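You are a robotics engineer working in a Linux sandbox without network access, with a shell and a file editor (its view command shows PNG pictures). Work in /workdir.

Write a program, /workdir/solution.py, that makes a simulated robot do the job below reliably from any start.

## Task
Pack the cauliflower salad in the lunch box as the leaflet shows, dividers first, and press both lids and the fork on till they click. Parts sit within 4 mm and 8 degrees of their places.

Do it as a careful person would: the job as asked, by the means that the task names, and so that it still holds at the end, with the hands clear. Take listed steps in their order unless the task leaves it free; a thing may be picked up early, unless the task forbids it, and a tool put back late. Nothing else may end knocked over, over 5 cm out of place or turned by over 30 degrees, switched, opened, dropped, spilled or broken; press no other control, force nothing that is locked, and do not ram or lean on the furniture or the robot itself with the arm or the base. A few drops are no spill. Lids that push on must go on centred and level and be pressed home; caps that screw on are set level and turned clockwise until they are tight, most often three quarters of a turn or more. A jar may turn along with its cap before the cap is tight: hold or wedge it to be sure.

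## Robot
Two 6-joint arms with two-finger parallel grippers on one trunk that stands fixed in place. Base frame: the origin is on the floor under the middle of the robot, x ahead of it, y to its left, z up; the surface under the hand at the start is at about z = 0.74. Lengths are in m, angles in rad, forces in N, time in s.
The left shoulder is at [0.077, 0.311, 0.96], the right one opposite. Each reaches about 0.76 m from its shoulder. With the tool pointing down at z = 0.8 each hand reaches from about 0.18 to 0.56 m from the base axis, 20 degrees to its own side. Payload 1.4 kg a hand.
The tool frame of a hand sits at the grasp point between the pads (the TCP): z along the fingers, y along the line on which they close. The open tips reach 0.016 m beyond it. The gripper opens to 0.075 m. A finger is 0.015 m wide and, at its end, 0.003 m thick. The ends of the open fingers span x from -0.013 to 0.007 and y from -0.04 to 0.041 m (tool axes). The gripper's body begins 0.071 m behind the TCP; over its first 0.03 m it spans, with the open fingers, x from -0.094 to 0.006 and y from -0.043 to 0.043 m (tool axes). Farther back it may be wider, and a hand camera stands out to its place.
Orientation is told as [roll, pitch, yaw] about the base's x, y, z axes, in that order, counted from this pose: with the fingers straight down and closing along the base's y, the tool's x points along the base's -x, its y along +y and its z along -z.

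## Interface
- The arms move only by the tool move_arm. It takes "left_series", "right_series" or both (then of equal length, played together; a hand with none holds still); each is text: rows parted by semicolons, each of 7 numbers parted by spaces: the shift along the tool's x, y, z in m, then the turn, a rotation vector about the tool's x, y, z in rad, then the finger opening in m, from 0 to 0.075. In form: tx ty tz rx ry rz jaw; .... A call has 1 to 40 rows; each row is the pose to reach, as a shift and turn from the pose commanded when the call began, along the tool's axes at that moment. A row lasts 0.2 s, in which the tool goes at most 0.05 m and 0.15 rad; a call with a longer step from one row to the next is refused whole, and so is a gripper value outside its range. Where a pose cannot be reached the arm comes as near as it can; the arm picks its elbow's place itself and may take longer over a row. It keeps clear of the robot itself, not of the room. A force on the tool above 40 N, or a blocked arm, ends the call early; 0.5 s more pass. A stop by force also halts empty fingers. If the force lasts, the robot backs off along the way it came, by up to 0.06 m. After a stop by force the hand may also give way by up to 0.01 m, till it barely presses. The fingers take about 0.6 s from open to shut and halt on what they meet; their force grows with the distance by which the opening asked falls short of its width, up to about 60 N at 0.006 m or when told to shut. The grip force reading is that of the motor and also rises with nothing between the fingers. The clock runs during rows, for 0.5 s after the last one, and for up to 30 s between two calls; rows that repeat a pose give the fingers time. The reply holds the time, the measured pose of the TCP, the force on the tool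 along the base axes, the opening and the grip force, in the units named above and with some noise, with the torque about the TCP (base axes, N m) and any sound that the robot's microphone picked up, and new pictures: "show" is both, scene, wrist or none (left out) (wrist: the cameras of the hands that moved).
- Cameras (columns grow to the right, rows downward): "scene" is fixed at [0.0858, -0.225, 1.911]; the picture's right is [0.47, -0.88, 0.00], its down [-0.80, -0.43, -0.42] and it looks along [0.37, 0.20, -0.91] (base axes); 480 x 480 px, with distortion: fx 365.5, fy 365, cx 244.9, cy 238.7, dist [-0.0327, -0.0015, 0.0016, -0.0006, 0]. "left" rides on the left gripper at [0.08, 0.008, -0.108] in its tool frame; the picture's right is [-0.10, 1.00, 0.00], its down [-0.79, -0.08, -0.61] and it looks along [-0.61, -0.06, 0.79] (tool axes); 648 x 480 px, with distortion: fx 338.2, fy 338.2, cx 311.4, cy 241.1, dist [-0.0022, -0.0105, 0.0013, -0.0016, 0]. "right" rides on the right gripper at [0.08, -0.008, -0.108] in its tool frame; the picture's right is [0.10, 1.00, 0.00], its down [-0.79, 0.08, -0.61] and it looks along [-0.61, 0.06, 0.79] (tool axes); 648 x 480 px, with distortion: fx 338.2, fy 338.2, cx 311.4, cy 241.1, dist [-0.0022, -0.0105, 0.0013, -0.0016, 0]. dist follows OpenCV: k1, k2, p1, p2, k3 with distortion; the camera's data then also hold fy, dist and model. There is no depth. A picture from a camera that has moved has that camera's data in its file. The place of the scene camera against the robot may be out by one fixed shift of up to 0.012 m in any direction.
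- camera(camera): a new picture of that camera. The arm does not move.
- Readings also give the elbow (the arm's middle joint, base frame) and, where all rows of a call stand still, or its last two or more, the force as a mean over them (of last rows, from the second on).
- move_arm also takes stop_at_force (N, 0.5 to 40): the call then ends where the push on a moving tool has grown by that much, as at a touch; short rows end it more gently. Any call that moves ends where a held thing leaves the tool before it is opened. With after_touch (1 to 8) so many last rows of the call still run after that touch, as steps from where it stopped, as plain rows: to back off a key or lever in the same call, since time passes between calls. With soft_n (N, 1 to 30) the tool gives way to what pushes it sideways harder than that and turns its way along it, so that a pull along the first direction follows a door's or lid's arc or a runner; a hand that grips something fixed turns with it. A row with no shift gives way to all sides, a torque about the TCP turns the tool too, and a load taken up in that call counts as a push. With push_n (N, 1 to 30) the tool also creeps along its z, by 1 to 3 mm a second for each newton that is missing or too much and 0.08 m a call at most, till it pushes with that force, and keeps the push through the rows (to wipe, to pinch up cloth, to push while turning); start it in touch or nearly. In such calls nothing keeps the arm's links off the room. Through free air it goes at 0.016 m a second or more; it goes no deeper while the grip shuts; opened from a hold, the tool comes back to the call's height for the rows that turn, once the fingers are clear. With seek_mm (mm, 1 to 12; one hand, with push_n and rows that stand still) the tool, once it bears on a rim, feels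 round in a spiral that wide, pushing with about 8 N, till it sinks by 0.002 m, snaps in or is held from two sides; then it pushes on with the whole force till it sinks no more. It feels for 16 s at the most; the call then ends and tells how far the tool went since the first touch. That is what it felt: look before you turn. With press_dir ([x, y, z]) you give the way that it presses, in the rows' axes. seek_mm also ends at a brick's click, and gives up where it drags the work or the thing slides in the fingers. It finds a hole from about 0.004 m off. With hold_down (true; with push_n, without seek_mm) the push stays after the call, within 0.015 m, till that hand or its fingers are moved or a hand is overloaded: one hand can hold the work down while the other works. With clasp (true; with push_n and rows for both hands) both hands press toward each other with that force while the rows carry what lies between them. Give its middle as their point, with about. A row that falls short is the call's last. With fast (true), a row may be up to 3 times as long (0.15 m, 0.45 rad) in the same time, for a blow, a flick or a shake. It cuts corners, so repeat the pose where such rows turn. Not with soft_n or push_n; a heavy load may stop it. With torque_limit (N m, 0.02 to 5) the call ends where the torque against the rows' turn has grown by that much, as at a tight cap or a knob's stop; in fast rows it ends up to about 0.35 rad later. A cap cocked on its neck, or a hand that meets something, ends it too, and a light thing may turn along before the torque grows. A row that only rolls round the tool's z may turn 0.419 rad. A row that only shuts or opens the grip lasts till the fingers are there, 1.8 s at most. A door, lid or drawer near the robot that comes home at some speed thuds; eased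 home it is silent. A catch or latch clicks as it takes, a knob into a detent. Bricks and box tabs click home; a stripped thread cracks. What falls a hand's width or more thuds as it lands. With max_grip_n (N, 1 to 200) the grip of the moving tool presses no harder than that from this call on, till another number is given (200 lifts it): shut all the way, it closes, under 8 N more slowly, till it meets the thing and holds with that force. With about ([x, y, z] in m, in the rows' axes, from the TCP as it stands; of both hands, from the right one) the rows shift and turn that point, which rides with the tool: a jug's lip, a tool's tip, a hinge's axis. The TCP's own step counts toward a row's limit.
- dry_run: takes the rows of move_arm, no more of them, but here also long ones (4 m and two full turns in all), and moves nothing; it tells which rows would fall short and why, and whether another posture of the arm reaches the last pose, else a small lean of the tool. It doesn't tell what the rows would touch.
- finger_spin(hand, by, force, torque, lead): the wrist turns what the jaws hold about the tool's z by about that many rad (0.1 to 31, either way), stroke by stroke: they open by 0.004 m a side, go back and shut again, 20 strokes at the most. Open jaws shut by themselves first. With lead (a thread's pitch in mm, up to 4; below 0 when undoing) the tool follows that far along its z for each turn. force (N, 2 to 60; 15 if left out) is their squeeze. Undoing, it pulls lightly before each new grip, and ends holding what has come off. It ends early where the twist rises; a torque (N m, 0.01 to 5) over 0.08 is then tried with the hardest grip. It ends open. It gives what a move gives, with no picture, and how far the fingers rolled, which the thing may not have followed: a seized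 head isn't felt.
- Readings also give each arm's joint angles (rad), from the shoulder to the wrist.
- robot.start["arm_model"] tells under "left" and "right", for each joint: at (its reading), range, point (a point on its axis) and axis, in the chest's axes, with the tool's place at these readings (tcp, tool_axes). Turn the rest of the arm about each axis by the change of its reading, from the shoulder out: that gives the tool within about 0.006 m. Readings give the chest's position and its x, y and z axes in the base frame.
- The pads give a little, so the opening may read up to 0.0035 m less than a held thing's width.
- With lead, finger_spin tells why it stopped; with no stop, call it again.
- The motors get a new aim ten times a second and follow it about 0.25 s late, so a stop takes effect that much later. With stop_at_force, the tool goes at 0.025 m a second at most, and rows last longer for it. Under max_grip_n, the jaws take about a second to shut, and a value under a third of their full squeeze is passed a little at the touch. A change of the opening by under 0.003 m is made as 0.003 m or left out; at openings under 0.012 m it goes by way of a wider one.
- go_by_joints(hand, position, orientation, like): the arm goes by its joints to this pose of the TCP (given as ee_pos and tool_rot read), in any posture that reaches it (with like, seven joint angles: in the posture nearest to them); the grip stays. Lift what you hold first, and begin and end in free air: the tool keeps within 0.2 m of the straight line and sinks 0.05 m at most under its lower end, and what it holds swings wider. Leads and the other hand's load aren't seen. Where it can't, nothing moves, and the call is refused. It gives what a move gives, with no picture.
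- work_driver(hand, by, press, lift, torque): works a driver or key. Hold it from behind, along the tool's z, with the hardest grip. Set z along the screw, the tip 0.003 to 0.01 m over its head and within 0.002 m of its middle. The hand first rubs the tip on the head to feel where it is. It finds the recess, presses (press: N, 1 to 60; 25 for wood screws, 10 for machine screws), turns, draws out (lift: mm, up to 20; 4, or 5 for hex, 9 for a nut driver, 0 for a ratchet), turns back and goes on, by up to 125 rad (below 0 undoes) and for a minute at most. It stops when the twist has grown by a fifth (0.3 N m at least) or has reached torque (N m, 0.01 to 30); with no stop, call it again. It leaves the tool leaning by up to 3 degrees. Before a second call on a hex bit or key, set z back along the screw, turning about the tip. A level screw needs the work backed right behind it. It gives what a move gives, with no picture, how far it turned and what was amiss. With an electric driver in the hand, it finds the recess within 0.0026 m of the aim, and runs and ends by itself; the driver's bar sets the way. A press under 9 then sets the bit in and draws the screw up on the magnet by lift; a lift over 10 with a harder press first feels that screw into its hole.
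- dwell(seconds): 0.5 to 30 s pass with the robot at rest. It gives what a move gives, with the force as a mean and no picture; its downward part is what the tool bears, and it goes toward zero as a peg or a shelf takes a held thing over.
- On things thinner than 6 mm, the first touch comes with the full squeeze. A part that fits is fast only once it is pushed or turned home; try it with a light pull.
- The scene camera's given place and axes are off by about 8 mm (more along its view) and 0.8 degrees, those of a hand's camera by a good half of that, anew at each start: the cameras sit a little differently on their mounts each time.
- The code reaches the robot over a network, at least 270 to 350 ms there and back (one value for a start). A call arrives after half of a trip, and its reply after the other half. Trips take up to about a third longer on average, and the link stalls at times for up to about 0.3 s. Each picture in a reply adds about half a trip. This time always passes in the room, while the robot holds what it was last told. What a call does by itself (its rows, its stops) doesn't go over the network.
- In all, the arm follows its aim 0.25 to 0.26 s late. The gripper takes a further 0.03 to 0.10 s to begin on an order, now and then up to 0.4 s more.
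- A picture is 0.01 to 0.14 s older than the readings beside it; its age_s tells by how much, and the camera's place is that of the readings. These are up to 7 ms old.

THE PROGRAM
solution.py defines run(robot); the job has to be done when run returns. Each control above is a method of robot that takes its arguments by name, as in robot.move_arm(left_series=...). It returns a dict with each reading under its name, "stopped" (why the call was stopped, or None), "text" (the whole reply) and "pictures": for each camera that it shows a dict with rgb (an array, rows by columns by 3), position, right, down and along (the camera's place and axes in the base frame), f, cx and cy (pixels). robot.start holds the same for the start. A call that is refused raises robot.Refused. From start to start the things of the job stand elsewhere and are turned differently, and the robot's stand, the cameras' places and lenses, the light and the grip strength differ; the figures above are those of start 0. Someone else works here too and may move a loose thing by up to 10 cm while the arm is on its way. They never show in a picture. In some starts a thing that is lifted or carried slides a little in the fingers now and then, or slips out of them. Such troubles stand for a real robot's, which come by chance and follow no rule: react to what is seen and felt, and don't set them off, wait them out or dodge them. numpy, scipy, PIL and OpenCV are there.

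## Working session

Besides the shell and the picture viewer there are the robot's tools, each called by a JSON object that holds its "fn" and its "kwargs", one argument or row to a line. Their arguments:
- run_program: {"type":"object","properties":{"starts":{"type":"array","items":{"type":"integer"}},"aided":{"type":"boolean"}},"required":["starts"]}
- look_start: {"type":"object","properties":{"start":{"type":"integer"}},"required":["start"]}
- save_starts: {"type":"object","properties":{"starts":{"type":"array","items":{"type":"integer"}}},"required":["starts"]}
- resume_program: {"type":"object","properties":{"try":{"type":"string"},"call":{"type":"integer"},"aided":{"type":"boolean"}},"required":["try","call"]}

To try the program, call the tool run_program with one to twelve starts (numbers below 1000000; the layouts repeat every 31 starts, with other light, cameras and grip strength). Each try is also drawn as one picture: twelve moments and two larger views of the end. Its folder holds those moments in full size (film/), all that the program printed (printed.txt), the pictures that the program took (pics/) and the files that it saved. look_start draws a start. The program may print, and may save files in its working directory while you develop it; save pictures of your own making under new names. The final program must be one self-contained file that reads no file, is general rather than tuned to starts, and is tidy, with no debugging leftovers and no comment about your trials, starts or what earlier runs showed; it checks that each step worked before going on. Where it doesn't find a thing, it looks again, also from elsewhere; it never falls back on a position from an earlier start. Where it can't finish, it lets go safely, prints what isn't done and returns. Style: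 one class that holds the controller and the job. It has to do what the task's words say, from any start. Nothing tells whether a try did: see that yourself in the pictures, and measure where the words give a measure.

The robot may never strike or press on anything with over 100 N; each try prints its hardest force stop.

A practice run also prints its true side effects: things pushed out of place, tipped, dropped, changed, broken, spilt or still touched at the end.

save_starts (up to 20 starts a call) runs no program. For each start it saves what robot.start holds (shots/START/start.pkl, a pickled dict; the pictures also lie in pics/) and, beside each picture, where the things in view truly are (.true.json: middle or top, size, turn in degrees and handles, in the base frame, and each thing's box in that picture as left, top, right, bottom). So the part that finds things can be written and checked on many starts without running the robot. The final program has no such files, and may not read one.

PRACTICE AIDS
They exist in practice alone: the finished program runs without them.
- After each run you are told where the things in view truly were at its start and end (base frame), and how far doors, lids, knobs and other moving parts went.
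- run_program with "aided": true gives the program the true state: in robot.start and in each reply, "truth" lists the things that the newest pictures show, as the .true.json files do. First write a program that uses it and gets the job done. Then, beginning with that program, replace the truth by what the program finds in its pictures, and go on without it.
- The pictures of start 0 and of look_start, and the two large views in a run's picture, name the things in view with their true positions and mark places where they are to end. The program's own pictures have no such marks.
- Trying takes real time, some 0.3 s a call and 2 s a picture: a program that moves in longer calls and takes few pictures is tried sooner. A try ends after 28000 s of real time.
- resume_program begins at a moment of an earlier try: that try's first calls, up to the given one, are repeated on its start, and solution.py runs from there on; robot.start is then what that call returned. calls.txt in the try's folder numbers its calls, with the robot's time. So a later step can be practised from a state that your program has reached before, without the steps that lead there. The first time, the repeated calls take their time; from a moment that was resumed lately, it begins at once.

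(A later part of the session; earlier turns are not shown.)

```bash
cd /workdir && cat dev/src/c_things.py dev/src/d_ctrl.py
```

```text
# ---------------------------------------------------------------------------------- the things

def ring(radius, z, x=0.0, y=0.0):
    around = np.linspace(0, 2 * np.pi, 40, endpoint=False)
    return np.c_[x + radius * np.cos(around), y + radius * np.sin(around), z + 0 * around]


def rounded(size, corner, z, inset=0.0):
    """A level rectangle with rounded corners."""
    arcs = ring(corner - inset, z)
    arcs[:, :2] += np.sign(arcs[:, :2] + 1e-9) * (np.array(size[:2]) / 2 - corner)
    return arcs


def lathe(*profile):
    """Corners of a round body from pairs of radius and height in mm."""
    return np.vstack([ring(radius / 1000, z / 1000) for radius, z in profile])


def prism(*layers):
    """Corners of a body that is mirrored in y, from lists of x, half width and z in mm."""
    return np.vstack([grid(xs, [-half, half], zs) for xs, half, zs in layers]) / 1000


def cylinder(diameter, height, foot=0.0):
    return solid(shift(z=foot), (diameter, diameter, height), diameter / 2)


def face(name, height, x, y=None):
    """The patch of colour by which a thing is first found: a disc, or a strip if it has two sizes."""
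    return Record(colour=name, height=height, size=(x, y or x), corner=0.0 if y else x / 2)


BOX_SIZE = (0.162, 0.236, 0.05)
BOX_WALL = 0.003
BOX_FLOOR = 0.004
BOX_SHELL = part(np.vstack([rounded(BOX_SIZE, 0.0074, z, inset) for z, inset in
                            ((0.001, 0.0025), (0.003, 0.001), (0.048, 0), (0.0493, 0.0005), (0.05, 0.0018))]),
                 "teal", 0.005, above=0.006)
FAR_RING, NEAR_RING = (0.0386, -0.0811), (-0.0391, -0.0811)
BOX_RINGS = [part(np.vstack([ring(0.0244, z, *middle) for z in (0.005, 0.0117)]), "not teal", 0.005, above=0.011)
             for middle in (FAR_RING, NEAR_RING)]
BOX_SOCKETS = [solid(shift(*middle), (0.0488, 0.0488, 0.0117), 0.0244) for middle in (FAR_RING, NEAR_RING)]
BOX_WALLS = [solid(shift(x=s * (BOX_SIZE[0] - BOX_WALL) / 2), (BOX_WALL, *BOX_SIZE[1:])) for s in (1, -1)] + \
            [solid(shift(y=s * (BOX_SIZE[1] - BOX_WALL) / 2), (BOX_SIZE[0], BOX_WALL, BOX_SIZE[2])) for s in (1, -1)]
SLOTS = (0.0115, -0.046)
BOX_RIBS = [solid(shift(x, y), (0.006, 0.009, 0.044)) for x in (0.075, -0.075) for y in SLOTS]
FILLED_SLOTS = [[part(prism(([-76, 76], 1.5, [4.3, 47.8])) + (0, y, 0), "white", 0.005)] +
                [part(prism(([72.3 * end, 78 * end], 1.4, [4, 44])) + (0, y + side, 0), "teal", 0.004)
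                 for end, side in grid((1, -1), (0.0031, -0.0031))] for y in SLOTS]

# The workstation, from the middle of its cutting board.
BOARD = solid(np.eye(4), (0.232, 0.232, 0.008))
BOARD_TOP = part(prism(([-116, 116], 116, [7.5])), "white", 0.005)
BOARD_FACE = face("white", 0.008, 0.21, 0.21)
TABLE_LOW, TABLE_HIGH = np.array([-0.256, -0.9]), np.array([0.142, 0.224])
LEAFLET = solid(frame(about(1, 0.17), (0.054, -0.338, 0)) @ shift(x=0.05), (0.1, 0.428, 0.305))
WALL = solid(shift(0.199, 0, -0.1), (0.1, 3.0, 1.5))
ROBOT_BODY = [solid(shift(0.045, 0, 0.77), (0.26, 0.86, 0.092)), solid(shift(0.01, 0, 0.86), (0.2, 0.76, 1.0))]

PAD = np.array([-0.0015, 0.0, 0.008])       # where the fingers bear on a thing, in the tool frame
LEANS = np.arange(-0.39, 0.92, 0.13)
ROUND = np.arange(24) * np.pi / 12


def holds(height, headings=(0.0,), leans=LEANS, rolls=(0.0,), offsets=(0.0,)):
    """Ways to grip a thing, as poses of the tool in the thing's frame, and their cost. Fingers that
    come from the side aim a little short and low."""
    along, heading, lean, roll = grid(offsets, headings, leans, rolls).T
    rot = attitude(heading, lean, roll)
    aim = np.c_[along - 0.004 * ramp(lean, 0.65, 0.9), 0 * along, height - 0.009 * ramp(lean, 1.15, 1.55)]
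    return Record(poses=frame(rot, aim - rot @ PAD), cost=np.abs(roll) + 20 * np.abs(along - offsets[0]))


def slack(radius, rolls=(0.0,), pitches=(0.0,), drops=(0.0,)):
    """Poses from which a flat-bottomed thing comes down on its place when it is let go, and their cost."""
    roll, pitch, drop = grid(rolls, pitches, drops).T
    edge = frame(pos=radius * unit(np.c_[pitch, -roll, 0 * roll]))
    tilt = frame(about(1, pitch) @ about(0, roll))
    return Record(poses=frame(pos=np.outer(drop, UP)) @ edge @ tilt @ inverse(edge),
                  cost=4 * np.hypot(roll, pitch) + 90 * drop)


def sway(height, rolls):
    """Poses into which slanted fingers tip a thing as they shut on it, and their cost."""
    return Record(poses=shift(z=height) @ frame(about(0, np.array(rolls))) @ shift(z=-height), cost=4 * np.abs(rolls))


NO_SLACK = slack(0)


def kind(name, parts, bodies, places, **more):
    """What the program knows of one kind of thing.

    places: x, y, z and yaw in the box's frame. face: its first sign in the pictures. inside: points
    and the colour that they show. width, squeeze, holds: how it is gripped. turns: the yaws at which
    it looks the same. slack, table_slack, sway: how it may be let go in the box or on the table, and
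    taken in the box. tipped: tilt and height of its middle when it has fallen over. rest: how far
    above its place it is let go. entry: how far above that it has to be lined up. press: the opening
    and the point at which it is pressed. screens: the solids that hide what is behind it.
    """
    outer = np.vstack([piece.corners for piece in parts])
    edges = outer[::3] if len(outer) > 60 else np.vstack([np.linspace(a, b, 6) for a in outer[::2] for b in outer[1::3]])
    usual = dict(turns=ROUND, slack=NO_SLACK, table_slack=NO_SLACK, sway=NO_SLACK, tipped=None, rest=0.0, entry=0.012,
                 press=None, screens=bodies)
    return Record(name=name, parts=parts, bodies=bodies, places=[level(*place) for place in places], edges=edges,
                  height=outer[:, 2].max(), **{**usual, **more})


FORK_HANDLE, FORK_HEAD = solid(shift(x=-0.0205), (0.1, 0.014, 0.012)), solid(shift(x=0.051), (0.04, 0.022, 0.003))
LID_CLIP = solid(shift(z=0.012), (0.025, 0.06, 0.017))
LID_FRAME = [solid(shift(x=s * 0.082), (0.014, 0.252, 0.012)) for s in (1, -1)] + \
            [solid(shift(y=s * 0.119), (0.178, 0.014, 0.012)) for s in (1, -1)]
RACK = solid(shift(z=-0.005), (0.09, 0.05, 0.018))

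DIVIDER = kind(
    "divider",
    [part(prism(([-77.5, 77.5], 1.5, [4, 43.5]), ([-73.5, 73.5], 1.5, [0])), "white", 0.004, above=0.016, weight=0.4)],
    [solid(np.eye(4), (0.155, 0.003, 0.044))], [(0, y, BOX_FLOOR) for y in SLOTS],
    face=face("white", 0.042, 0.14, 0.004), inside=[spot(prism((range(-70, 71, 10), 0, [25, 35])), "white")],
    width=0.003, squeeze=25, holds=holds(0.032, offsets=(0, -0.02, -0.04)), turns=(0, np.pi), entry=0.05)
FLORET = kind(
    "floret",
    [part(lathe((14.5, 11), (17.8, 15), (20, 20), (18.7, 25), (11, 30.5), (3, 33.3)), "cream", weight=0.15, rough=0.001)],
    [cylinder(0.04, 0.028)], [(x, y, BOX_FLOOR) for x in (0.051, -0.051, 0) for y in (0.08925, 0.03925)],
    face=face("cream", 0.024, 0.028),
    inside=[spot(lathe((6, 24), (12, 22)), "cream"),
            spot(lathe((7, 2), (8, 6)), "stalk", -0.4, 0.6, behind=[cylinder(0.038, 0.011, foot=0.015)])],
    width=0.04, squeeze=5, holds=holds(0.022, rolls=(0, -0.1, 0.1, -0.2, 0.2, -0.45, 0.45)),
    slack=slack(0.01, drops=(0, 0.005)), rest=0.0015, tipped=(1.13, 0.0195))
CUCUMBER = kind(
    "cucumber chunk",
    [part(lathe((20.3, 24)), "pale green", weight=0.25), part(lathe((20.3, 0.5), (20.3, 24)), "cucumber", 0.004, weight=0.15)],
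    [cylinder(0.041, 0.024)], [(x, -0.0172, BOX_FLOOR) for x in (0.051, -0.051, 0)],
    face=face("cucumber", 0.024, 0.028),
    inside=[spot(lathe((14, 24)), "pale green", 0.05, 0.3),
            spot(lathe((20, 8), (20, 16)), "dark green", 0.05, 0.3, behind=[cylinder(0.036, 0.024)])],
    width=0.041, squeeze=6, holds=holds(0.022, leans=np.arange(-0.39, 1.6, 0.065)),
    slack=slack(0.02, rolls=(0, -0.1, 0.1, -0.19, 0.19), drops=(0, 0.006, 0.012, 0.018)),
    table_slack=slack(0.02, pitches=(0, 0.2, 0.4, 0.6, 0.8)), sway=sway(0.022, (0, -0.1, 0.1, -0.19, 0.19)),
    rest=0.0015, tipped=(np.pi / 2, 0.0205))
CORN_CUP = kind(
    "corn cup",
    [part(lathe((19.4, 0.5), (26.8, 37.5), (26.3, 38.5)), "yellow", weight=0.25)],
    [cylinder(0.053, 0.038)], [(*NEAR_RING, BOX_FLOOR)],
    face=face("yellow", 0.034, 0.04), inside=[spot(lathe((8, 34), (18, 34)), "yellow")],
    width=0.053, squeeze=6, holds=holds(0.037))
POT = kind(
    "dressing pot",
    [part(lathe((20, 0.5), (22.4, 20), (22.4, 36.5)), "pot", above=0.012, weight=0.25)],
    [cylinder(0.045, 0.037)], [(*FAR_RING, BOX_FLOOR)],
    face=face("pale green", 0.035, 0.028), inside=[spot(lathe((12, 35)), "pale green", 0.05, 0.3), spot(lathe((22, 25)), "pot")],
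    width=0.045, squeeze=6, holds=holds(0.033))
POT_LID = kind(
    "dressing pot lid",
    [part(lathe((25.8, 0.3), (25.8, 11), (24.8, 12)), "green", weight=0.3)],
    [cylinder(0.052, 0.012)], [(*FAR_RING, 0.032)],
    face=face("green", 0.012, 0.04), inside=[spot(lathe((8, 12), (20, 12)), "green")],
    width=0.052, squeeze=8, holds=holds(0.0135), entry=0.013, press=(0.0, (0, 0, 0.012)))
BOX_LID = kind(
    "lunch box lid",
    [part(prism(([-85, 85], 122, [0.3, 11.5])), "teal", 0.005, weight=0.5),
     part(prism(([-12.5, 12.5], 30, [13, 26.5]), ([-11, 11], 30, [29])), "teal", weight=0.3)],
    [solid(np.eye(4), (0.17, 0.244, 0.012)), LID_CLIP], [(0, 0, 0.041)], screens=LID_FRAME + [LID_CLIP],
    face=face("teal", 0.022, 0.018, 0.05), inside=[spot(grid([-0.008, 0, 0.008], [-0.02, 0, 0.02], [0.025]), "teal")],
    width=0.06, squeeze=30, holds=holds(0.026), turns=(0, np.pi), rest=0.001, entry=0.012, press=(OPEN, (0, 0, 0.012)))
FORK = kind(
    "fork",
    [part(prism(([-70.5, 29.5], 7, [0, 11.7])), "orange", weight=0.3, behind=[FORK_HEAD]),
     part(prism(([29.5], 7, [0, 2.5]), ([41], 11.5, [0, 2.5]), ([70.5], 10.5, [0, 2])), "orange", weight=0.3, behind=[FORK_HANDLE])],
    [FORK_HANDLE, FORK_HEAD], [(0, -0.0057, 0.065, -np.pi / 2)],
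    face=face("orange", 0.006, 0.13, 0.01), inside=[spot(prism((range(-65, 30, 6), 2, [8])), "orange")],
    width=0.014, squeeze=20, holds=holds(0.0135, headings=(0, np.pi), offsets=(-0.055,)), turns=(0,),
    rest=0.001, entry=0.01, press=(0.0, (-0.006, 0, 0.012)))

SHUT_BOX = [Record(**{**vars(piece), "corners": apply(BOX_LID.places[0], piece.corners)}) for piece in BOX_LID.parts]
STEPS = (DIVIDER, FLORET, CUCUMBER, CORN_CUP, POT, POT_LID, BOX_LID, FORK)


def middle_of(thing):
    return apply(thing.pose, UP[None] * thing.kind.height / 2)[0]

class Packer:
    """Drives the two arms and does the job."""

    def __init__(self, robot):
        self.robot = robot
        self.arms = [self.new_arm(side, robot.start) for side in ("left", "right")]
        self.left, self.right = self.arms
        self.box = None
        self.board = None
        self.room = ROBOT_BODY
        self.things = []
        self.sightings = []
        self.clicked = False

    # ------------------------------------------------------------------------------ moving

    @staticmethod
    def new_arm(side, reply):
        q, picture = read_joints(side, reply), reply["pictures"][side]
        axes = Rotation.from_matrix(np.c_[picture["right"], picture["down"], picture["along"]]).as_matrix()
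        return Record(side=side, q=q, aim=q.copy(), lag=FRICTION_LAG.copy(), jaw=OPEN, width=OPEN, force=np.zeros(3),
                      mount=inverse(forward(side, q)) @ frame(axes, picture["position"]),
                      errors=USUAL_ERRORS.copy(), tips=None, greys=[], parked=False, held=None, grip=None)

    @staticmethod
    def tool(arm):
        return true_tool(arm.side, arm.errors, arm.q)

    @staticmethod
    def joints(arm, tools):
        """The joint readings at which the tool truly has these poses."""
        q = backward(arm.side, inverse(stand_error(arm.side, arm.errors)) @ tools)
        return q - joint_errors(arm.errors, q - arm.errors[:6])

    def reach(self, arm, tools):
        """How far each pose keeps the joints from their limits; negative where it is out of reach."""
        q = self.joints(arm, tools)
        room = np.minimum(q + FRICTION_LAG[0] - JOINT_LOW, JOINT_HIGH - q - FRICTION_LAG[1])
        return np.nan_to_num(room.min(-1), nan=-1.0) - 0.02

    def play(self, arm, aims, jaws, **options):
        """Sends commanded joint angles as rows and takes in the reply. Tells why it stopped, if it did."""
        rows, last = [], arm.aim
        for aim, jaw in zip(aims, np.broadcast_to(jaws, len(aims))):
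            step = offset(forward(arm.side, aim), forward(arm.side, last))
            count = int(max(length(step[:3]) / 0.045, length(step[3:]) / 0.135)) + 1
            rows += [(last + (aim - last) * k / count, jaw) for k in range(1, count + 1)]
            last = aim
        for first in range(0, len(rows), 40):
            batch = rows[first:first + 40]
            steps = inverse(forward(arm.side, arm.aim)) @ forward(arm.side, np.array([aim for aim, _ in batch]))
            numbers = np.c_[offset(steps, np.eye(4)), [jaw for _, jaw in batch]]
            series = "; ".join(" ".join(f"{n:.6f}" for n in row) for row in numbers)
            reply = self.robot.move_arm(**{arm.side + "_series": series}, **options)
            arm.aim, arm.jaw = batch[-1]
            self.take_in(arm, reply)
            if reply["stopped"] or "out of reach" in reply["text"]:
                self.hold_still(arm)
                return reply["stopped"] or "out of reach"
        return None

    def hold_still(self, arm):
        """After a call that fell short, makes the arm's present pose the commanded one."""
        arm.aim = np.clip(arm.motor, JOINT_LOW + 0.01, JOINT_HIGH - 0.01)
        pose = forward(arm.side, arm.aim)
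        heading, lean, roll = angles_of(pose).tolist()
        self.robot.go_by_joints(hand=arm.side, position=pose[:3, 3].tolist(), orientation=[roll, -lean, heading])
        self.take_in(arm, self.robot.dwell(seconds=0.5))

    def take_in(self, arm, reply):
        arm.motor = read_joints(arm.side, reply)
        arm.q = np.clip(arm.q, arm.motor - BACKLASH, arm.motor + BACKLASH)
        arm.width = reply[arm.side + "_gripper_width"]
        arm.force = np.array(reply.get(arm.side + "_mean force", reply[arm.side + "_ft_force"]))
        self.clicked |= any(row.startswith("heard") and ("click" in row or "snap" in row) for row in reply["text"].split("\n"))
        if arm.held:
            arm.held.pose = self.tool(arm) @ inverse(arm.grip)
            if arm.width < 0.4 * arm.held.kind.width:
                arm.held.sure, arm.held = False, None

    def follow(self, arm, goals, **options):
        """Moves through joint angles, leading each joint by the lag that its friction causes."""
        aims, anchor, way, run = [], arm.q, np.zeros(6), np.zeros(6)
        lead = np.clip(arm.aim - arm.q, *(0.8 * arm.lag))
        for goal in goals:
            step = np.where(np.abs(goal - anchor) > 0.0006, goal - anchor, 0)
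            run = np.where(step * way < 0, 0, run) + step
            way = np.where(step == 0, way, np.sign(step))
< truncated lines 273-277 >
...(anchor + lead)
        stopped = self.play(arm, aims + aims[-1:] * 2, arm.jaw, **options)
        if not stopped:
            arm.q = np.where(np.abs(run) > 0.015, arm.motor - way * BACKLASH, arm.q)
        return stopped

    def drive(self, arm, path, **options):
        return self.follow(arm, self.joints(arm, path), **options)

    def fine_step(self, arm, goal, lever):
        """The best change of the joints toward a pose. A joint sticks and slips in a very small
        step, so each one either stays or makes a fair step, and the others make up for it."""
        full = self.joints(arm, goal) - arm.q
        rows = jacobian(arm.side, arm.q + full / 2) * np.array([1, 1, 0.6, lever, lever, lever])[:, None]
        best, best_cost = np.zeros(6), length(rows @ full)
        for moving in grid(*[(0, 1)] * 6)[1:].astype(bool):
            step = np.zeros(6)
            step[moving] = np.linalg.lstsq(rows[:, moving], rows @ full, rcond=None)[0]
            scatter = np.where(np.abs(step) < 0.015, 0.003, 0.0015) * moving
            cost = np.hypot(length(rows @ (full - step)), np.linalg.norm(rows * scatter))
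            if cost < best_cost and np.abs(step[moving]).min() > 0.004:
                best, best_cost = step, cost
        return best

    def creep(self, arm, goal, lever=0.07, free=True, **options):
        """A short, exact move at a steady pace; lever weighs turns against shifts. In free air it
        also learns the joints' lags. Tells whether anything was left to do."""
        step = self.fine_step(arm, goal, lever)
        if not step.any():
            return False
        count = int(np.abs(step).max() / 0.014) + 1
        stopped = self.follow(arm, arm.q + step * np.arange(1, count + 1)[:, None] / count, **options)
        if free and not stopped:
            for joint in np.nonzero(step)[0]:
                way, gain = int(step[joint] > 0), 0.6 if abs(step[joint]) > 0.015 else 0.25
                arm.lag[way, joint] += gain * np.clip(arm.aim[joint] - arm.q[joint] - arm.lag[way, joint], -0.01, 0.01)
        return True

    def settle(self, arm, goal, lever=0.07, free=True):
        """Creeps till the tool is as near to the pose as it gets. Tells whether it moved at all."""
        steps = 0
        while steps < 4 and self.creep(arm, goal, lever, free):
            steps += 1
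        return steps > 0

    def set_jaw(self, arm, jaw, **options):
        self.play(arm, [arm.aim] * 3, np.clip(jaw, 0, OPEN), **options)

    # ------------------------------------------------------------------------------ keeping clear

    def obstacles(self, skip=None, shape="bodies"):
        blocks = self.room + (carried(self.box, BOX_WALLS + BOX_RIBS) if self.box is not None else [])
        return blocks + [block for thing in self.things if thing is not skip
                         for block in carried(thing.pose, getattr(thing.kind, shape))]

    def screens(self, skip=None):
        return self.obstacles(skip, "screens") + carried(self.box, BOX_SOCKETS)

    @staticmethod
    def clearance(arm, tools, points, blocks, most=0.05):
        """For each tool pose the least distance of the wrist and of these points of the hand from
        the table and the solids. What is far from the fingers is less surely placed."""
        motor = wrist_motor(arm.side, tools)
        world = np.concatenate([apply(tools, points), motor], -2)
        doubt = np.r_[0.004 * ramp(-points[:, 2], 0.03, 0.06), np.full(motor.shape[-2], 0.007)]
        least = np.minimum(world[..., 2] - TABLE, nearest(world, blocks, most + 0.007))
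        return np.minimum((least - doubt).min(-1), most)

    def route(self, arm, goal, margin):
        """Tool poses to the goal that keep the hand and its load clear, by way of two corners if need be."""
        start = self.tool(arm)
        points = hand_points(max(arm.width, 0.02))
        if arm.held:
            points = np.vstack([points, apply(inverse(arm.grip), arm.held.kind.edges)])
        blocks = self.obstacles(arm.held)
        ends = np.array([start, goal])
        spare = self.clearance(arm, ends, points, blocks) - 0.002
        step, turn = (0.02, 0.07) if arm.held else (0.03, 0.09)
        detours = [[]]
        for back, rise in sorted(grid([0, 0.04, 0.08, 0.13, 0.2], [0, 0.03, 0.07]), key=length)[1:]:
            top, front = max(start[2, 3], goal[2, 3]) + rise, max(start[0, 3], goal[0, 3]) - back
            corners = [frame(end[:3, :3], (min(end[0, 3], front), end[1, 3], top)) for end in (start, goal)]
            detours += [corners, corners[:1], corners[1:]]
        best, best_room = None, -np.inf
        for corners in detours:
            stops = [start] + corners + [goal]
            path = np.vstack([line(a, b, step, turn) for a, b in zip(stops, stops[1:])])
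            if self.reach(arm, path).min() < -0.015 or np.abs(np.diff(self.joints(arm, path), axis=0)).max(initial=0) > 0.35:
                continue
            room = self.clearance(arm, path, points, blocks, margin + 0.005)
            need = np.minimum(margin, (spare + 0.15 * length(path[:, None, :3, 3] - ends[:, :3, 3])).min(1))
            if (room >= need).all():
                return path
            if (room >= np.minimum(need, need / 2)).all() and (room - need).min() > best_room:
                best, best_room = path, (room - need).min()
        return best

    def travel(self, arm, goal, margin=0.015):
        """Goes to a pose through free air, with the other arm out of the way. Tells whether it got there."""
        self.park(self.left if arm is self.right else self.right)
        path, arm.parked = self.route(arm, goal, margin), False
        return path is not None and not self.drive(arm, path)

    def park(self, arm):
        sign = 1 if arm is self.left else -1
        for _ in range(2):
            if not arm.parked:
                path = self.route(arm, frame(attitude(sign * 0.5, 0.25), (0.31, sign * 0.46, 0.98)), 0.03)
                arm.parked = path is not None and not self.drive(arm, path)

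    def rise(self, arm, height=HOVER):
        start = self.tool(arm)
        path = line(start, raised(start, height), step=0.008)
        path = path[np.logical_and.accumulate(self.reach(arm, path) > -0.02)]
        return len(path) > 0 and not self.drive(arm, path)

    # ------------------------------------------------------------------------------ looking

    def look(self, arm):
        """A picture from the arm's camera, with its colours balanced on the gripper's grey."""
        picture = self.robot.camera(camera=arm.side)["pictures"][arm.side]
        image = picture["rgb"].astype(np.float32)
        gripper = gripper_mask(image)
        if not arm.held:
            arm.greys.append(image[cv2.erode(gripper, disc(6)) > 0].mean(0))
        gain = 45 / np.mean(arm.greys[:20], 0)
        return Record(arm=arm, q=arm.q, pose=self.camera_pose(arm, arm.errors, arm.q), gripper=gripper,
                      image=np.minimum(image * gain, 255 * gain.min()), colours={},
                      focal=np.array([picture["f"], picture.get("fy", picture["f"])]),
                      centre=np.array([picture["cx"], picture["cy"]]), dist=np.array(picture.get("dist", np.zeros(5))))

    @staticmethod
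    def camera_pose(arm, errors, q):
        return true_tool(arm.side, errors, q) @ true_mount(arm.mount, errors)

    def viewpoints(self, arm, target, ranges, margin, rolls=(0.0,), depression=0.33):
        """Free tool poses from which the target shows in the part of the picture that the gripper leaves free."""
        bearing = np.arctan2(*(target - SHOULDER[arm.side])[1::-1])
        heading, lean, roll, far = grid(bearing + np.arange(-1.2, 1.21, 0.2), np.arange(-0.15, 0.8, 0.15), rolls, ranges).T
        mount = true_mount(arm.mount, arm.errors)
        aim = mount[:3, 3] + far[:, None] * (mount[:3, :3] @ unit(np.array([0, -depression, 1])))
        rot = attitude(heading, lean, roll)
        tools = frame(rot, target - np.einsum("nij,nj->ni", rot, aim))
        tools = tools[self.reach(arm, tools) > 0.03]
        return tools[self.clearance(arm, tools, hand_points(OPEN), self.obstacles(), margin + 0.01) > margin]

    def look_at(self, arm, target, far, lean, turn, margin=0.02):
        """Takes a picture of a place from about that far, with about that lean and turn of the hand."""
        tools = self.viewpoints(arm, target, far * np.array([1, 1.15, 1.35]), margin)
        heading = turn + 0.7 * np.arctan2(*(target - SHOULDER[arm.side])[1::-1])
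        cost = [length((angles_of(tool)[:2] - (heading, lean)) * (0.5, 1))
                + 4 * abs(length((tool @ arm.mount)[:3, 3] - target) - far) for tool in tools]
        for index in np.argsort(cost)[:6]:
            if self.travel(arm, tools[index], margin):
                return self.look(arm)
        return None

    # ------------------------------------------------------------------------------ calibration

    def find_box(self, view):
        """The box by this view alone, from the largest filled patches of its colour."""
        filled = cv2.morphologyEx((colour(view, "teal") > 0.5).astype(np.uint8), cv2.MORPH_CLOSE, disc(3))
        finds = []
        for pixels in blobs(cv2.morphologyEx(filled, cv2.MORPH_OPEN, disc(4)), 3000)[:2]:
            middle, _, degrees = cv2.minAreaRect(np.float32(on_height(view, pixels[::7], TABLE + 0.03)[:, :2]))
            yaw = (np.radians(degrees) + np.pi / 4) % (np.pi / 2) - np.pi / 4
            turns = (0, np.pi) if self.box is None else (np.pi * (self.box[0, 0] < 0),)
            finds += [self.fit_box(view, level(*middle, TABLE, yaw + turn)) for turn in turns]
        best = max(finds, key=lambda found: found.share, default=None)
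        return best if best and best.share > 0.7 and best.seen > 0.4 else None

    @staticmethod
    def fit_box(view, guess):
        spread = [0.02] * 3 + [0.07] * 3
        rough = fit([view], guess, [BOX_SHELL], spread, (60, 40, 25, 12, 6)).pose
        return fit([view], rough, [BOX_SHELL] + BOX_RINGS, spread, (5, 3, 3), carried(rough, BOX_WALLS))

    def add_sighting(self, view, found):
        """Keeps where a camera saw the box, weighted by the fit and by the play of the joints. One
        that disagrees with the others shows that the box was moved, or else is thrown away."""
        play = jacobian(view.arm.side, view.q, found.pose[:3, 3]) * 0.0014
        weight = np.linalg.cholesky(np.linalg.inv(2 * np.linalg.inv(found.information) + play @ play.T)).T
        stay = self.sightings[-1].stay if self.sightings else 0
        sighting = Record(view=view, box=inverse(view.pose) @ found.pose, weight=weight, stay=stay, guess=found.pose)
        before = [arm.errors for arm in self.arms], self.box
        self.sightings.append(sighting)
        for _ in range(2):
            if self.solve_errors() < 6:
                return True
            (self.left.errors, self.right.errors), self.box = before
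            sighting.stay += 1
        self.sightings.pop()
        return False

    def solve_errors(self):
        """Finds the arms' errors that agree with all sightings of the box, which may have been moved
        between stays, and with the fingertips' places in the pictures. Tells the last misfit."""
        size = len(USUAL_ERRORS)
        firsts = {sighting.stay: sighting.guess for sighting in self.sightings}

        def misfits(x):
            out, stays = [], x[2 * size:].reshape(-1, 3)
            boxes = frame(about(2, stays[:, 2]), np.c_[stays[:, :2], np.full(len(stays), TABLE)])
            for arm, errors in zip(self.arms, x[:2 * size].reshape(2, -1)):
                own = [s for s in self.sightings if s.view.arm is arm]
                out.append((errors - USUAL_ERRORS) / ERROR_SPREAD)
                if own:
                    seen = self.camera_pose(arm, errors, np.array([s.view.q for s in own])) @ np.array([s.box for s in own])
                    gaps = offset(seen, boxes[[s.stay for s in own]])
                    for sighting, gap in zip(own, gaps):
                        sighting.misfit = sighting.weight @ gap
                        out.append(sighting.misfit)
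                if arm.tips is not None:
                    tips = (FINGERTIP + (0, OPEN / 2, 0)) * np.array([[1, -1, 1], [1, 1, 1]])
                    pixels = lens(own[0].view, apply(inverse(true_mount(arm.mount, errors)), tips))
                    out.append((pixels - arm.tips).ravel() / 0.4)
            return np.concatenate(out)

        start = np.r_[self.left.errors, self.right.errors, np.ravel([(*p[:2, 3], yaw_of(p)) for p in firsts.values()])]
        result = least_squares(misfits, start, loss="soft_l1", f_scale=3, x_scale=0.01, ftol=1e-4, max_nfev=25)
        self.left.errors, self.right.errors = result.x[:2 * size].reshape(2, -1)
        self.box = level(*result.x[-3:-1], TABLE, result.x[-1])
        for sighting in self.sightings:
            sighting.view.pose = self.camera_pose(sighting.view.arm, sighting.view.arm.errors, sighting.view.q)
        return np.abs(self.sightings[-1].misfit).max()

    def calibrate(self, arm, count=12):
        """Looks at the box from postures that differ as much as they can."""
        visited, views = [], []
        for _ in range(count + 6):
            margin = 0.06 if len(views) < 2 else 0.03
            tools = self.viewpoints(arm, self.box[:3, 3] + 0.025 * UP, (0.23, 0.27, 0.32), margin, (-0.45, -0.2, 0, 0.2, 0.45))
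            q = self.joints(arm, tools)
            spread = length(q[:, None] - np.array(visited)).min(1) if views else -length(q - np.median(q, 0))
            if visited and not views:
                spread[length(q[:, None] - np.array(visited)).min(1) < 0.3] = -np.inf
            visited.append(q[spread.argmax()])
            if not self.travel(arm, tools[spread.argmax()], margin):
                continue
            view = self.look(arm)
            found = self.fit_box(view, self.box)
            if found.share < 0.75 or found.seen < 0.4:
                found = self.find_box(view)
            if found and self.add_sighting(view, found):
                views.append(view)
            if len(views) == count:
                break
        arm.tips = fingertip_pixels(views)
        self.solve_errors()

    def locate_box(self):
        """First sight of the box, and a cautious guess at the leaflet behind it."""
        for y, lean in grid((-0.06, 0.06, -0.2), (0.3, 0.5, 0.12)):
            self.travel(self.right, frame(attitude(0.2, lean), (0.37, y, 1.0)))
            found = self.find_box(self.look(self.right))
            if found:
                x, y = found.pose[:2, 3]
                self.box = level(x, y, TABLE, yaw_of(found.pose))
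                self.room = ROBOT_BODY + [solid(frame(about(1, 0.15), (x + 0.15, y, TABLE)), (0.1, 2.0, 0.6)),
                                          solid(shift(x, y, TABLE), (1.0, 2.0, 0.05))]
                return
        raise RuntimeError("the lunch box was not found")
```

```bash
cd /workdir && sed -n 85,100p dev/src/d_ctrl.py; cat dev/src/e_find.py
```

```text
        lead = np.clip(arm.aim - arm.q, *(0.8 * arm.lag))
        for goal in goals:
            step = np.where(np.abs(goal - anchor) > 0.0006, goal - anchor, 0)
            run = np.where(step * way < 0, 0, run) + step
            way = np.where(step == 0, way, np.sign(step))
            wanted = np.where(way == 0, lead, np.where(way > 0, arm.lag[1], arm.lag[0]))
            if not aims and np.abs(wanted - lead).max() > 0.01:
                aims.append(anchor + 0.1 * lead + 0.9 * wanted)
            lead, anchor = wanted, anchor + step
            aims.append(anchor + lead)
        stopped = self.play(arm, aims + aims[-1:] * 2, arm.jaw, **options)
        if not stopped:
            arm.q = np.where(np.abs(run) > 0.015, arm.motor - way * BACKLASH, arm.q)
        return stopped

    def drive(self, arm, path, **options):

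    # ------------------------------------------------------------------------------ finding the things

    def find_board(self, views):
        """Finds the cutting board, and by it the table's edges, the leaflet and the wall."""
        x, y = self.box[:2, 3]
        for guess in patches(views, BOARD_FACE, (x - 0.02, y + 0.24), (x + 0.15, y + 0.45), 2):
            found = fit(views, guess, [BOARD_TOP], [0.02, 0.02, 0.002, 0.003, 0.003, 0.02], (40, 25, 12, 6, 4))
            if found.share > 0.5:
                self.board = level(*found.pose[:2, 3], TABLE, yaw_of(found.pose))
                self.room = ROBOT_BODY + carried(self.board, [BOARD, LEAFLET, WALL])
                return True
        return False

    def ground(self, points):
        """The height of what is under points, and their distance from the step at the board's edge."""
        step = distance(points * (1, 1, 0), solid(shift(z=-1 - TABLE) @ self.board, (*2 * BOARD.half[:2], 2)))
        return TABLE + np.where(step < 0, 2 * BOARD.half[2], BOX_FLOOR * self.in_box(points)), np.abs(step)

    def in_box(self, points):
        return (np.abs((points - self.box[:3, 3]) @ self.box[:3, :2]) < np.array(BOX_SIZE[:2]) / 2).all(-1)

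    @staticmethod
    def match(kind, guess, views, spread, widths, screens, spots=1, axes=np.eye(3)):
        """Fits a thing to the views and scores the fit by its outline and by the colours of so many spots."""
        found = fit(views[:4], guess, kind.parts, spread, widths, screens, axes)
        fills = [filling(views, found.pose, area, screens) for area in kind.inside[:spots]]
        found.fills = fills
        found.score = found.share * float(ramp(found.seen, 0.1, 0.3)) * np.prod(fills)
        found.sure = found.score > 0.5 and min(fills) > 0.85 and tilt_of(found.pose) < 0.06
        return found

    def examine(self, kind, guess, views, screens):
        """Fits a thing near a rough place, in each of the ways in which it may lie there."""
        views = [view for view in views if in_view(view, guess[:3, 3] + kind.height * UP)]
        views = sorted(views, key=lambda view: length(view.pose[:3, 3] - guess[:3, 3]))
        floor, step = self.ground(guess[:3, 3])
        upright = level(*guess[:2, 3], floor + (0.005 if kind is DIVIDER else 0), yaw_of(guess))
        spin = 1e-3 if len(kind.turns) > 2 else 0.1
        turns = (0, np.pi) if kind is FORK else (0,)
        tries = [(upright @ level(0, 0, 0, turn), 0.002, 0.003, 1.0) for turn in turns]
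        if len(kind.turns) > 2 and step < 0.03:
            tries.append((upright, 0.006, 0.3, 0.94))
        if kind.tipped:
            tilt, middle = kind.tipped
            tries += [(raised(upright, middle) @ frame(about(2, turn) @ about(1, tilt)) @ shift(z=-0.6 * kind.height),
                       0.003, 0.15, 0.9) for turn in ROUND[::3]]
        finds = []
        for pose, rise, tilt, credit in tries:
            spread = [0.01, 0.01, rise, tilt, tilt, max(spin, tilt * (tilt > 0.1))]
            finds.append(self.match(kind, pose, views, spread, (16, 10, 7, 6), screens, len(kind.inside)))
            finds[-1].score *= credit
            if finds[-1].score > 0.88 or len(finds) == len(turns) + 1 and max(found.score for found in finds) < 0.1:
                break
        self.last_finds = finds
        return max(finds, key=lambda found: found.score)

    def detect(self, views):
        """Replaces the loose things by those that the views show."""
        self.things = [thing for thing in self.things if thing.place is not None]
        low, high = self.board[:2, 3] + TABLE_LOW, self.board[:2, 3] + TABLE_HIGH
        screens, finds = self.screens(), []
        for kind in STEPS:
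            for guess in patches(views, kind.face, low, high, self.missing(kind) and len(kind.places) + 5):
                if distance(guess[:3, 3] + 0.02 * UP, carried(self.board, [LEAFLET])[0]) > 0.01:
                    finds.append((self.examine(kind, guess, views, screens), kind))
        self.all_finds = finds
        for found, kind in sorted(finds, key=lambda find: -find[0].score):
            thing = Record(kind=kind, pose=found.pose, sure=found.sure, place=None, fast=False, tries=0)
            apart = all(length(middle_of(thing) - middle_of(other)) > 0.025 for other in self.things)
            if found.score > 0.3 and apart and self.missing(kind):
                self.things.append(thing)

    def of_kind(self, kind):
        return [thing for thing in self.things if thing.kind is kind]

    def missing(self, kind):
        return len(kind.places) - len(self.of_kind(kind))

    def survey(self):
        """Looks over the whole table, from other sides too as long as something is missing."""
        for turn, lean, ahead in ((0, 0.1, 0), (0.6, 0.25, 0.04), (-0.6, 0.0, -0.03)):
            views = []
            for arm, targets in ((self.left, ((-0.12, 0.1), (0.1, 0.2), (0.1, 0.44), (-0.1, 0.48), (-0.1, 0.27))),
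                                 (self.right, ((0.06, -0.35), (-0.11, -0.3), (-0.13, -0.05), (0.02, -0.03)))):
                for x, y in targets:
                    views.append(self.look_at(arm, self.box[:3, 3] + (x + ahead, y, 0), 0.28, lean, turn))
            views = [view for view in views if view]
            if self.board is not None or self.find_board(views):
                self.detect(views)
                if not any(self.missing(kind) for kind in STEPS):
                    return
        if self.board is None:
            raise RuntimeError("the cutting board was not found")

    def follow_box(self, view):
        """Takes the box to be where this view shows it, with all that is in it. Tells whether it is shown."""
        guess = level(*self.box[:2, 3], TABLE, yaw_of(self.box))
        lid = next((thing for thing in self.of_kind(BOX_LID) if thing.fast), None)
        if view.arm.held and view.arm.held.kind is BOX_LID:
            view = cleared(view)
        slots = [piece for thing in self.of_kind(DIVIDER) if thing.fast for piece in FILLED_SLOTS[thing.place]]
        found = fit([view], guess, SHUT_BOX if lid else [BOX_SHELL] + BOX_RINGS + slots,
                    [0.003, 0.003, 0.001, 0.003, 0.003, 0.01], (14, 8, 4, 3), self.screens(lid)[len(self.room):])
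        self.last_box = found
        if found.share < 0.4 or found.seen < 0.1:
            return False
        self.move_box(found.pose)
        return True

    def move_box(self, pose):
        for thing in self.things:
            if self.in_box(middle_of(thing)) and not any(thing is arm.held for arm in self.arms):
                thing.pose = pose @ inverse(self.box) @ thing.pose
        self.box = pose

    def recover_box(self, arm):
        """Finds the box anew from farther off."""
        for turn, lean in ((0, 0.1), (0.5, 0.3), (-0.5, 0.0)):
            view = self.look_at(arm, self.box[:3, 3], 0.3, lean, turn)
            found = view and not self.follow_box(view) and self.find_box(view)
            if found:
                self.move_box(level(*found.pose[:2, 3], TABLE, yaw_of(found.pose)))
            if view and self.follow_box(view):
                return
        raise RuntimeError("the lunch box was lost from sight")

    def confirm(self, thing, views, tilt=0.003):
        """Corrects the pose of a thing by views that should show it. Tells whether they do."""
        tilt = max(tilt, 0.05 * (tilt_of(thing.pose) > 0.06))
        spread = [0.006, 0.006, 0.0015 + 0.01 * tilt, tilt, tilt, 1e-3 if len(thing.kind.turns) > 2 else 0.05]
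        found = self.match(thing.kind, thing.pose, views, spread, (20, 12, 6, 4), self.screens(thing))
        self.last_confirm = found
        if found.score > 0.25:
            thing.pose = found.pose
        return found.score > 0.25

    def look_around(self, point):
        """Close views of a place from three sides. In the box they are steep, and lined up on the box."""
        arm = min(self.arms, key=lambda arm: length(point - SHOULDER[arm.side]))
        boxed, views = self.in_box(point), []
        for turn, lean in ((-0.7, 0.1), (0.0, -0.1), (0.7, 0.1)) if boxed else ((-0.9, 0.6), (0.0, 0.1), (0.9, 0.6)):
            view = self.look_at(arm, point, 0.21, lean, turn)
            if view and (not boxed or self.follow_box(view)):
                view.box = self.box
                views.append(view)
        for view in views:
            view.pose = self.box @ inverse(view.box) @ view.pose
        if boxed and not views:
            self.recover_box(arm)
        return views

    def study(self, thing):
        """Looks closely at a thing that was not seen well, and over the whole table if it is gone."""
        views = self.look_around(middle_of(thing))
        guess = level(*middle_of(thing), yaw_of(thing.pose))
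        found = self.examine(thing.kind, frame(guess[:3, :3], (*guess[:2, 3], TABLE)), views, self.screens(thing))
        if found.score > 0.3:
            thing.pose, thing.sure = found.pose, True
        else:
            thing.place = None
            self.survey()
```

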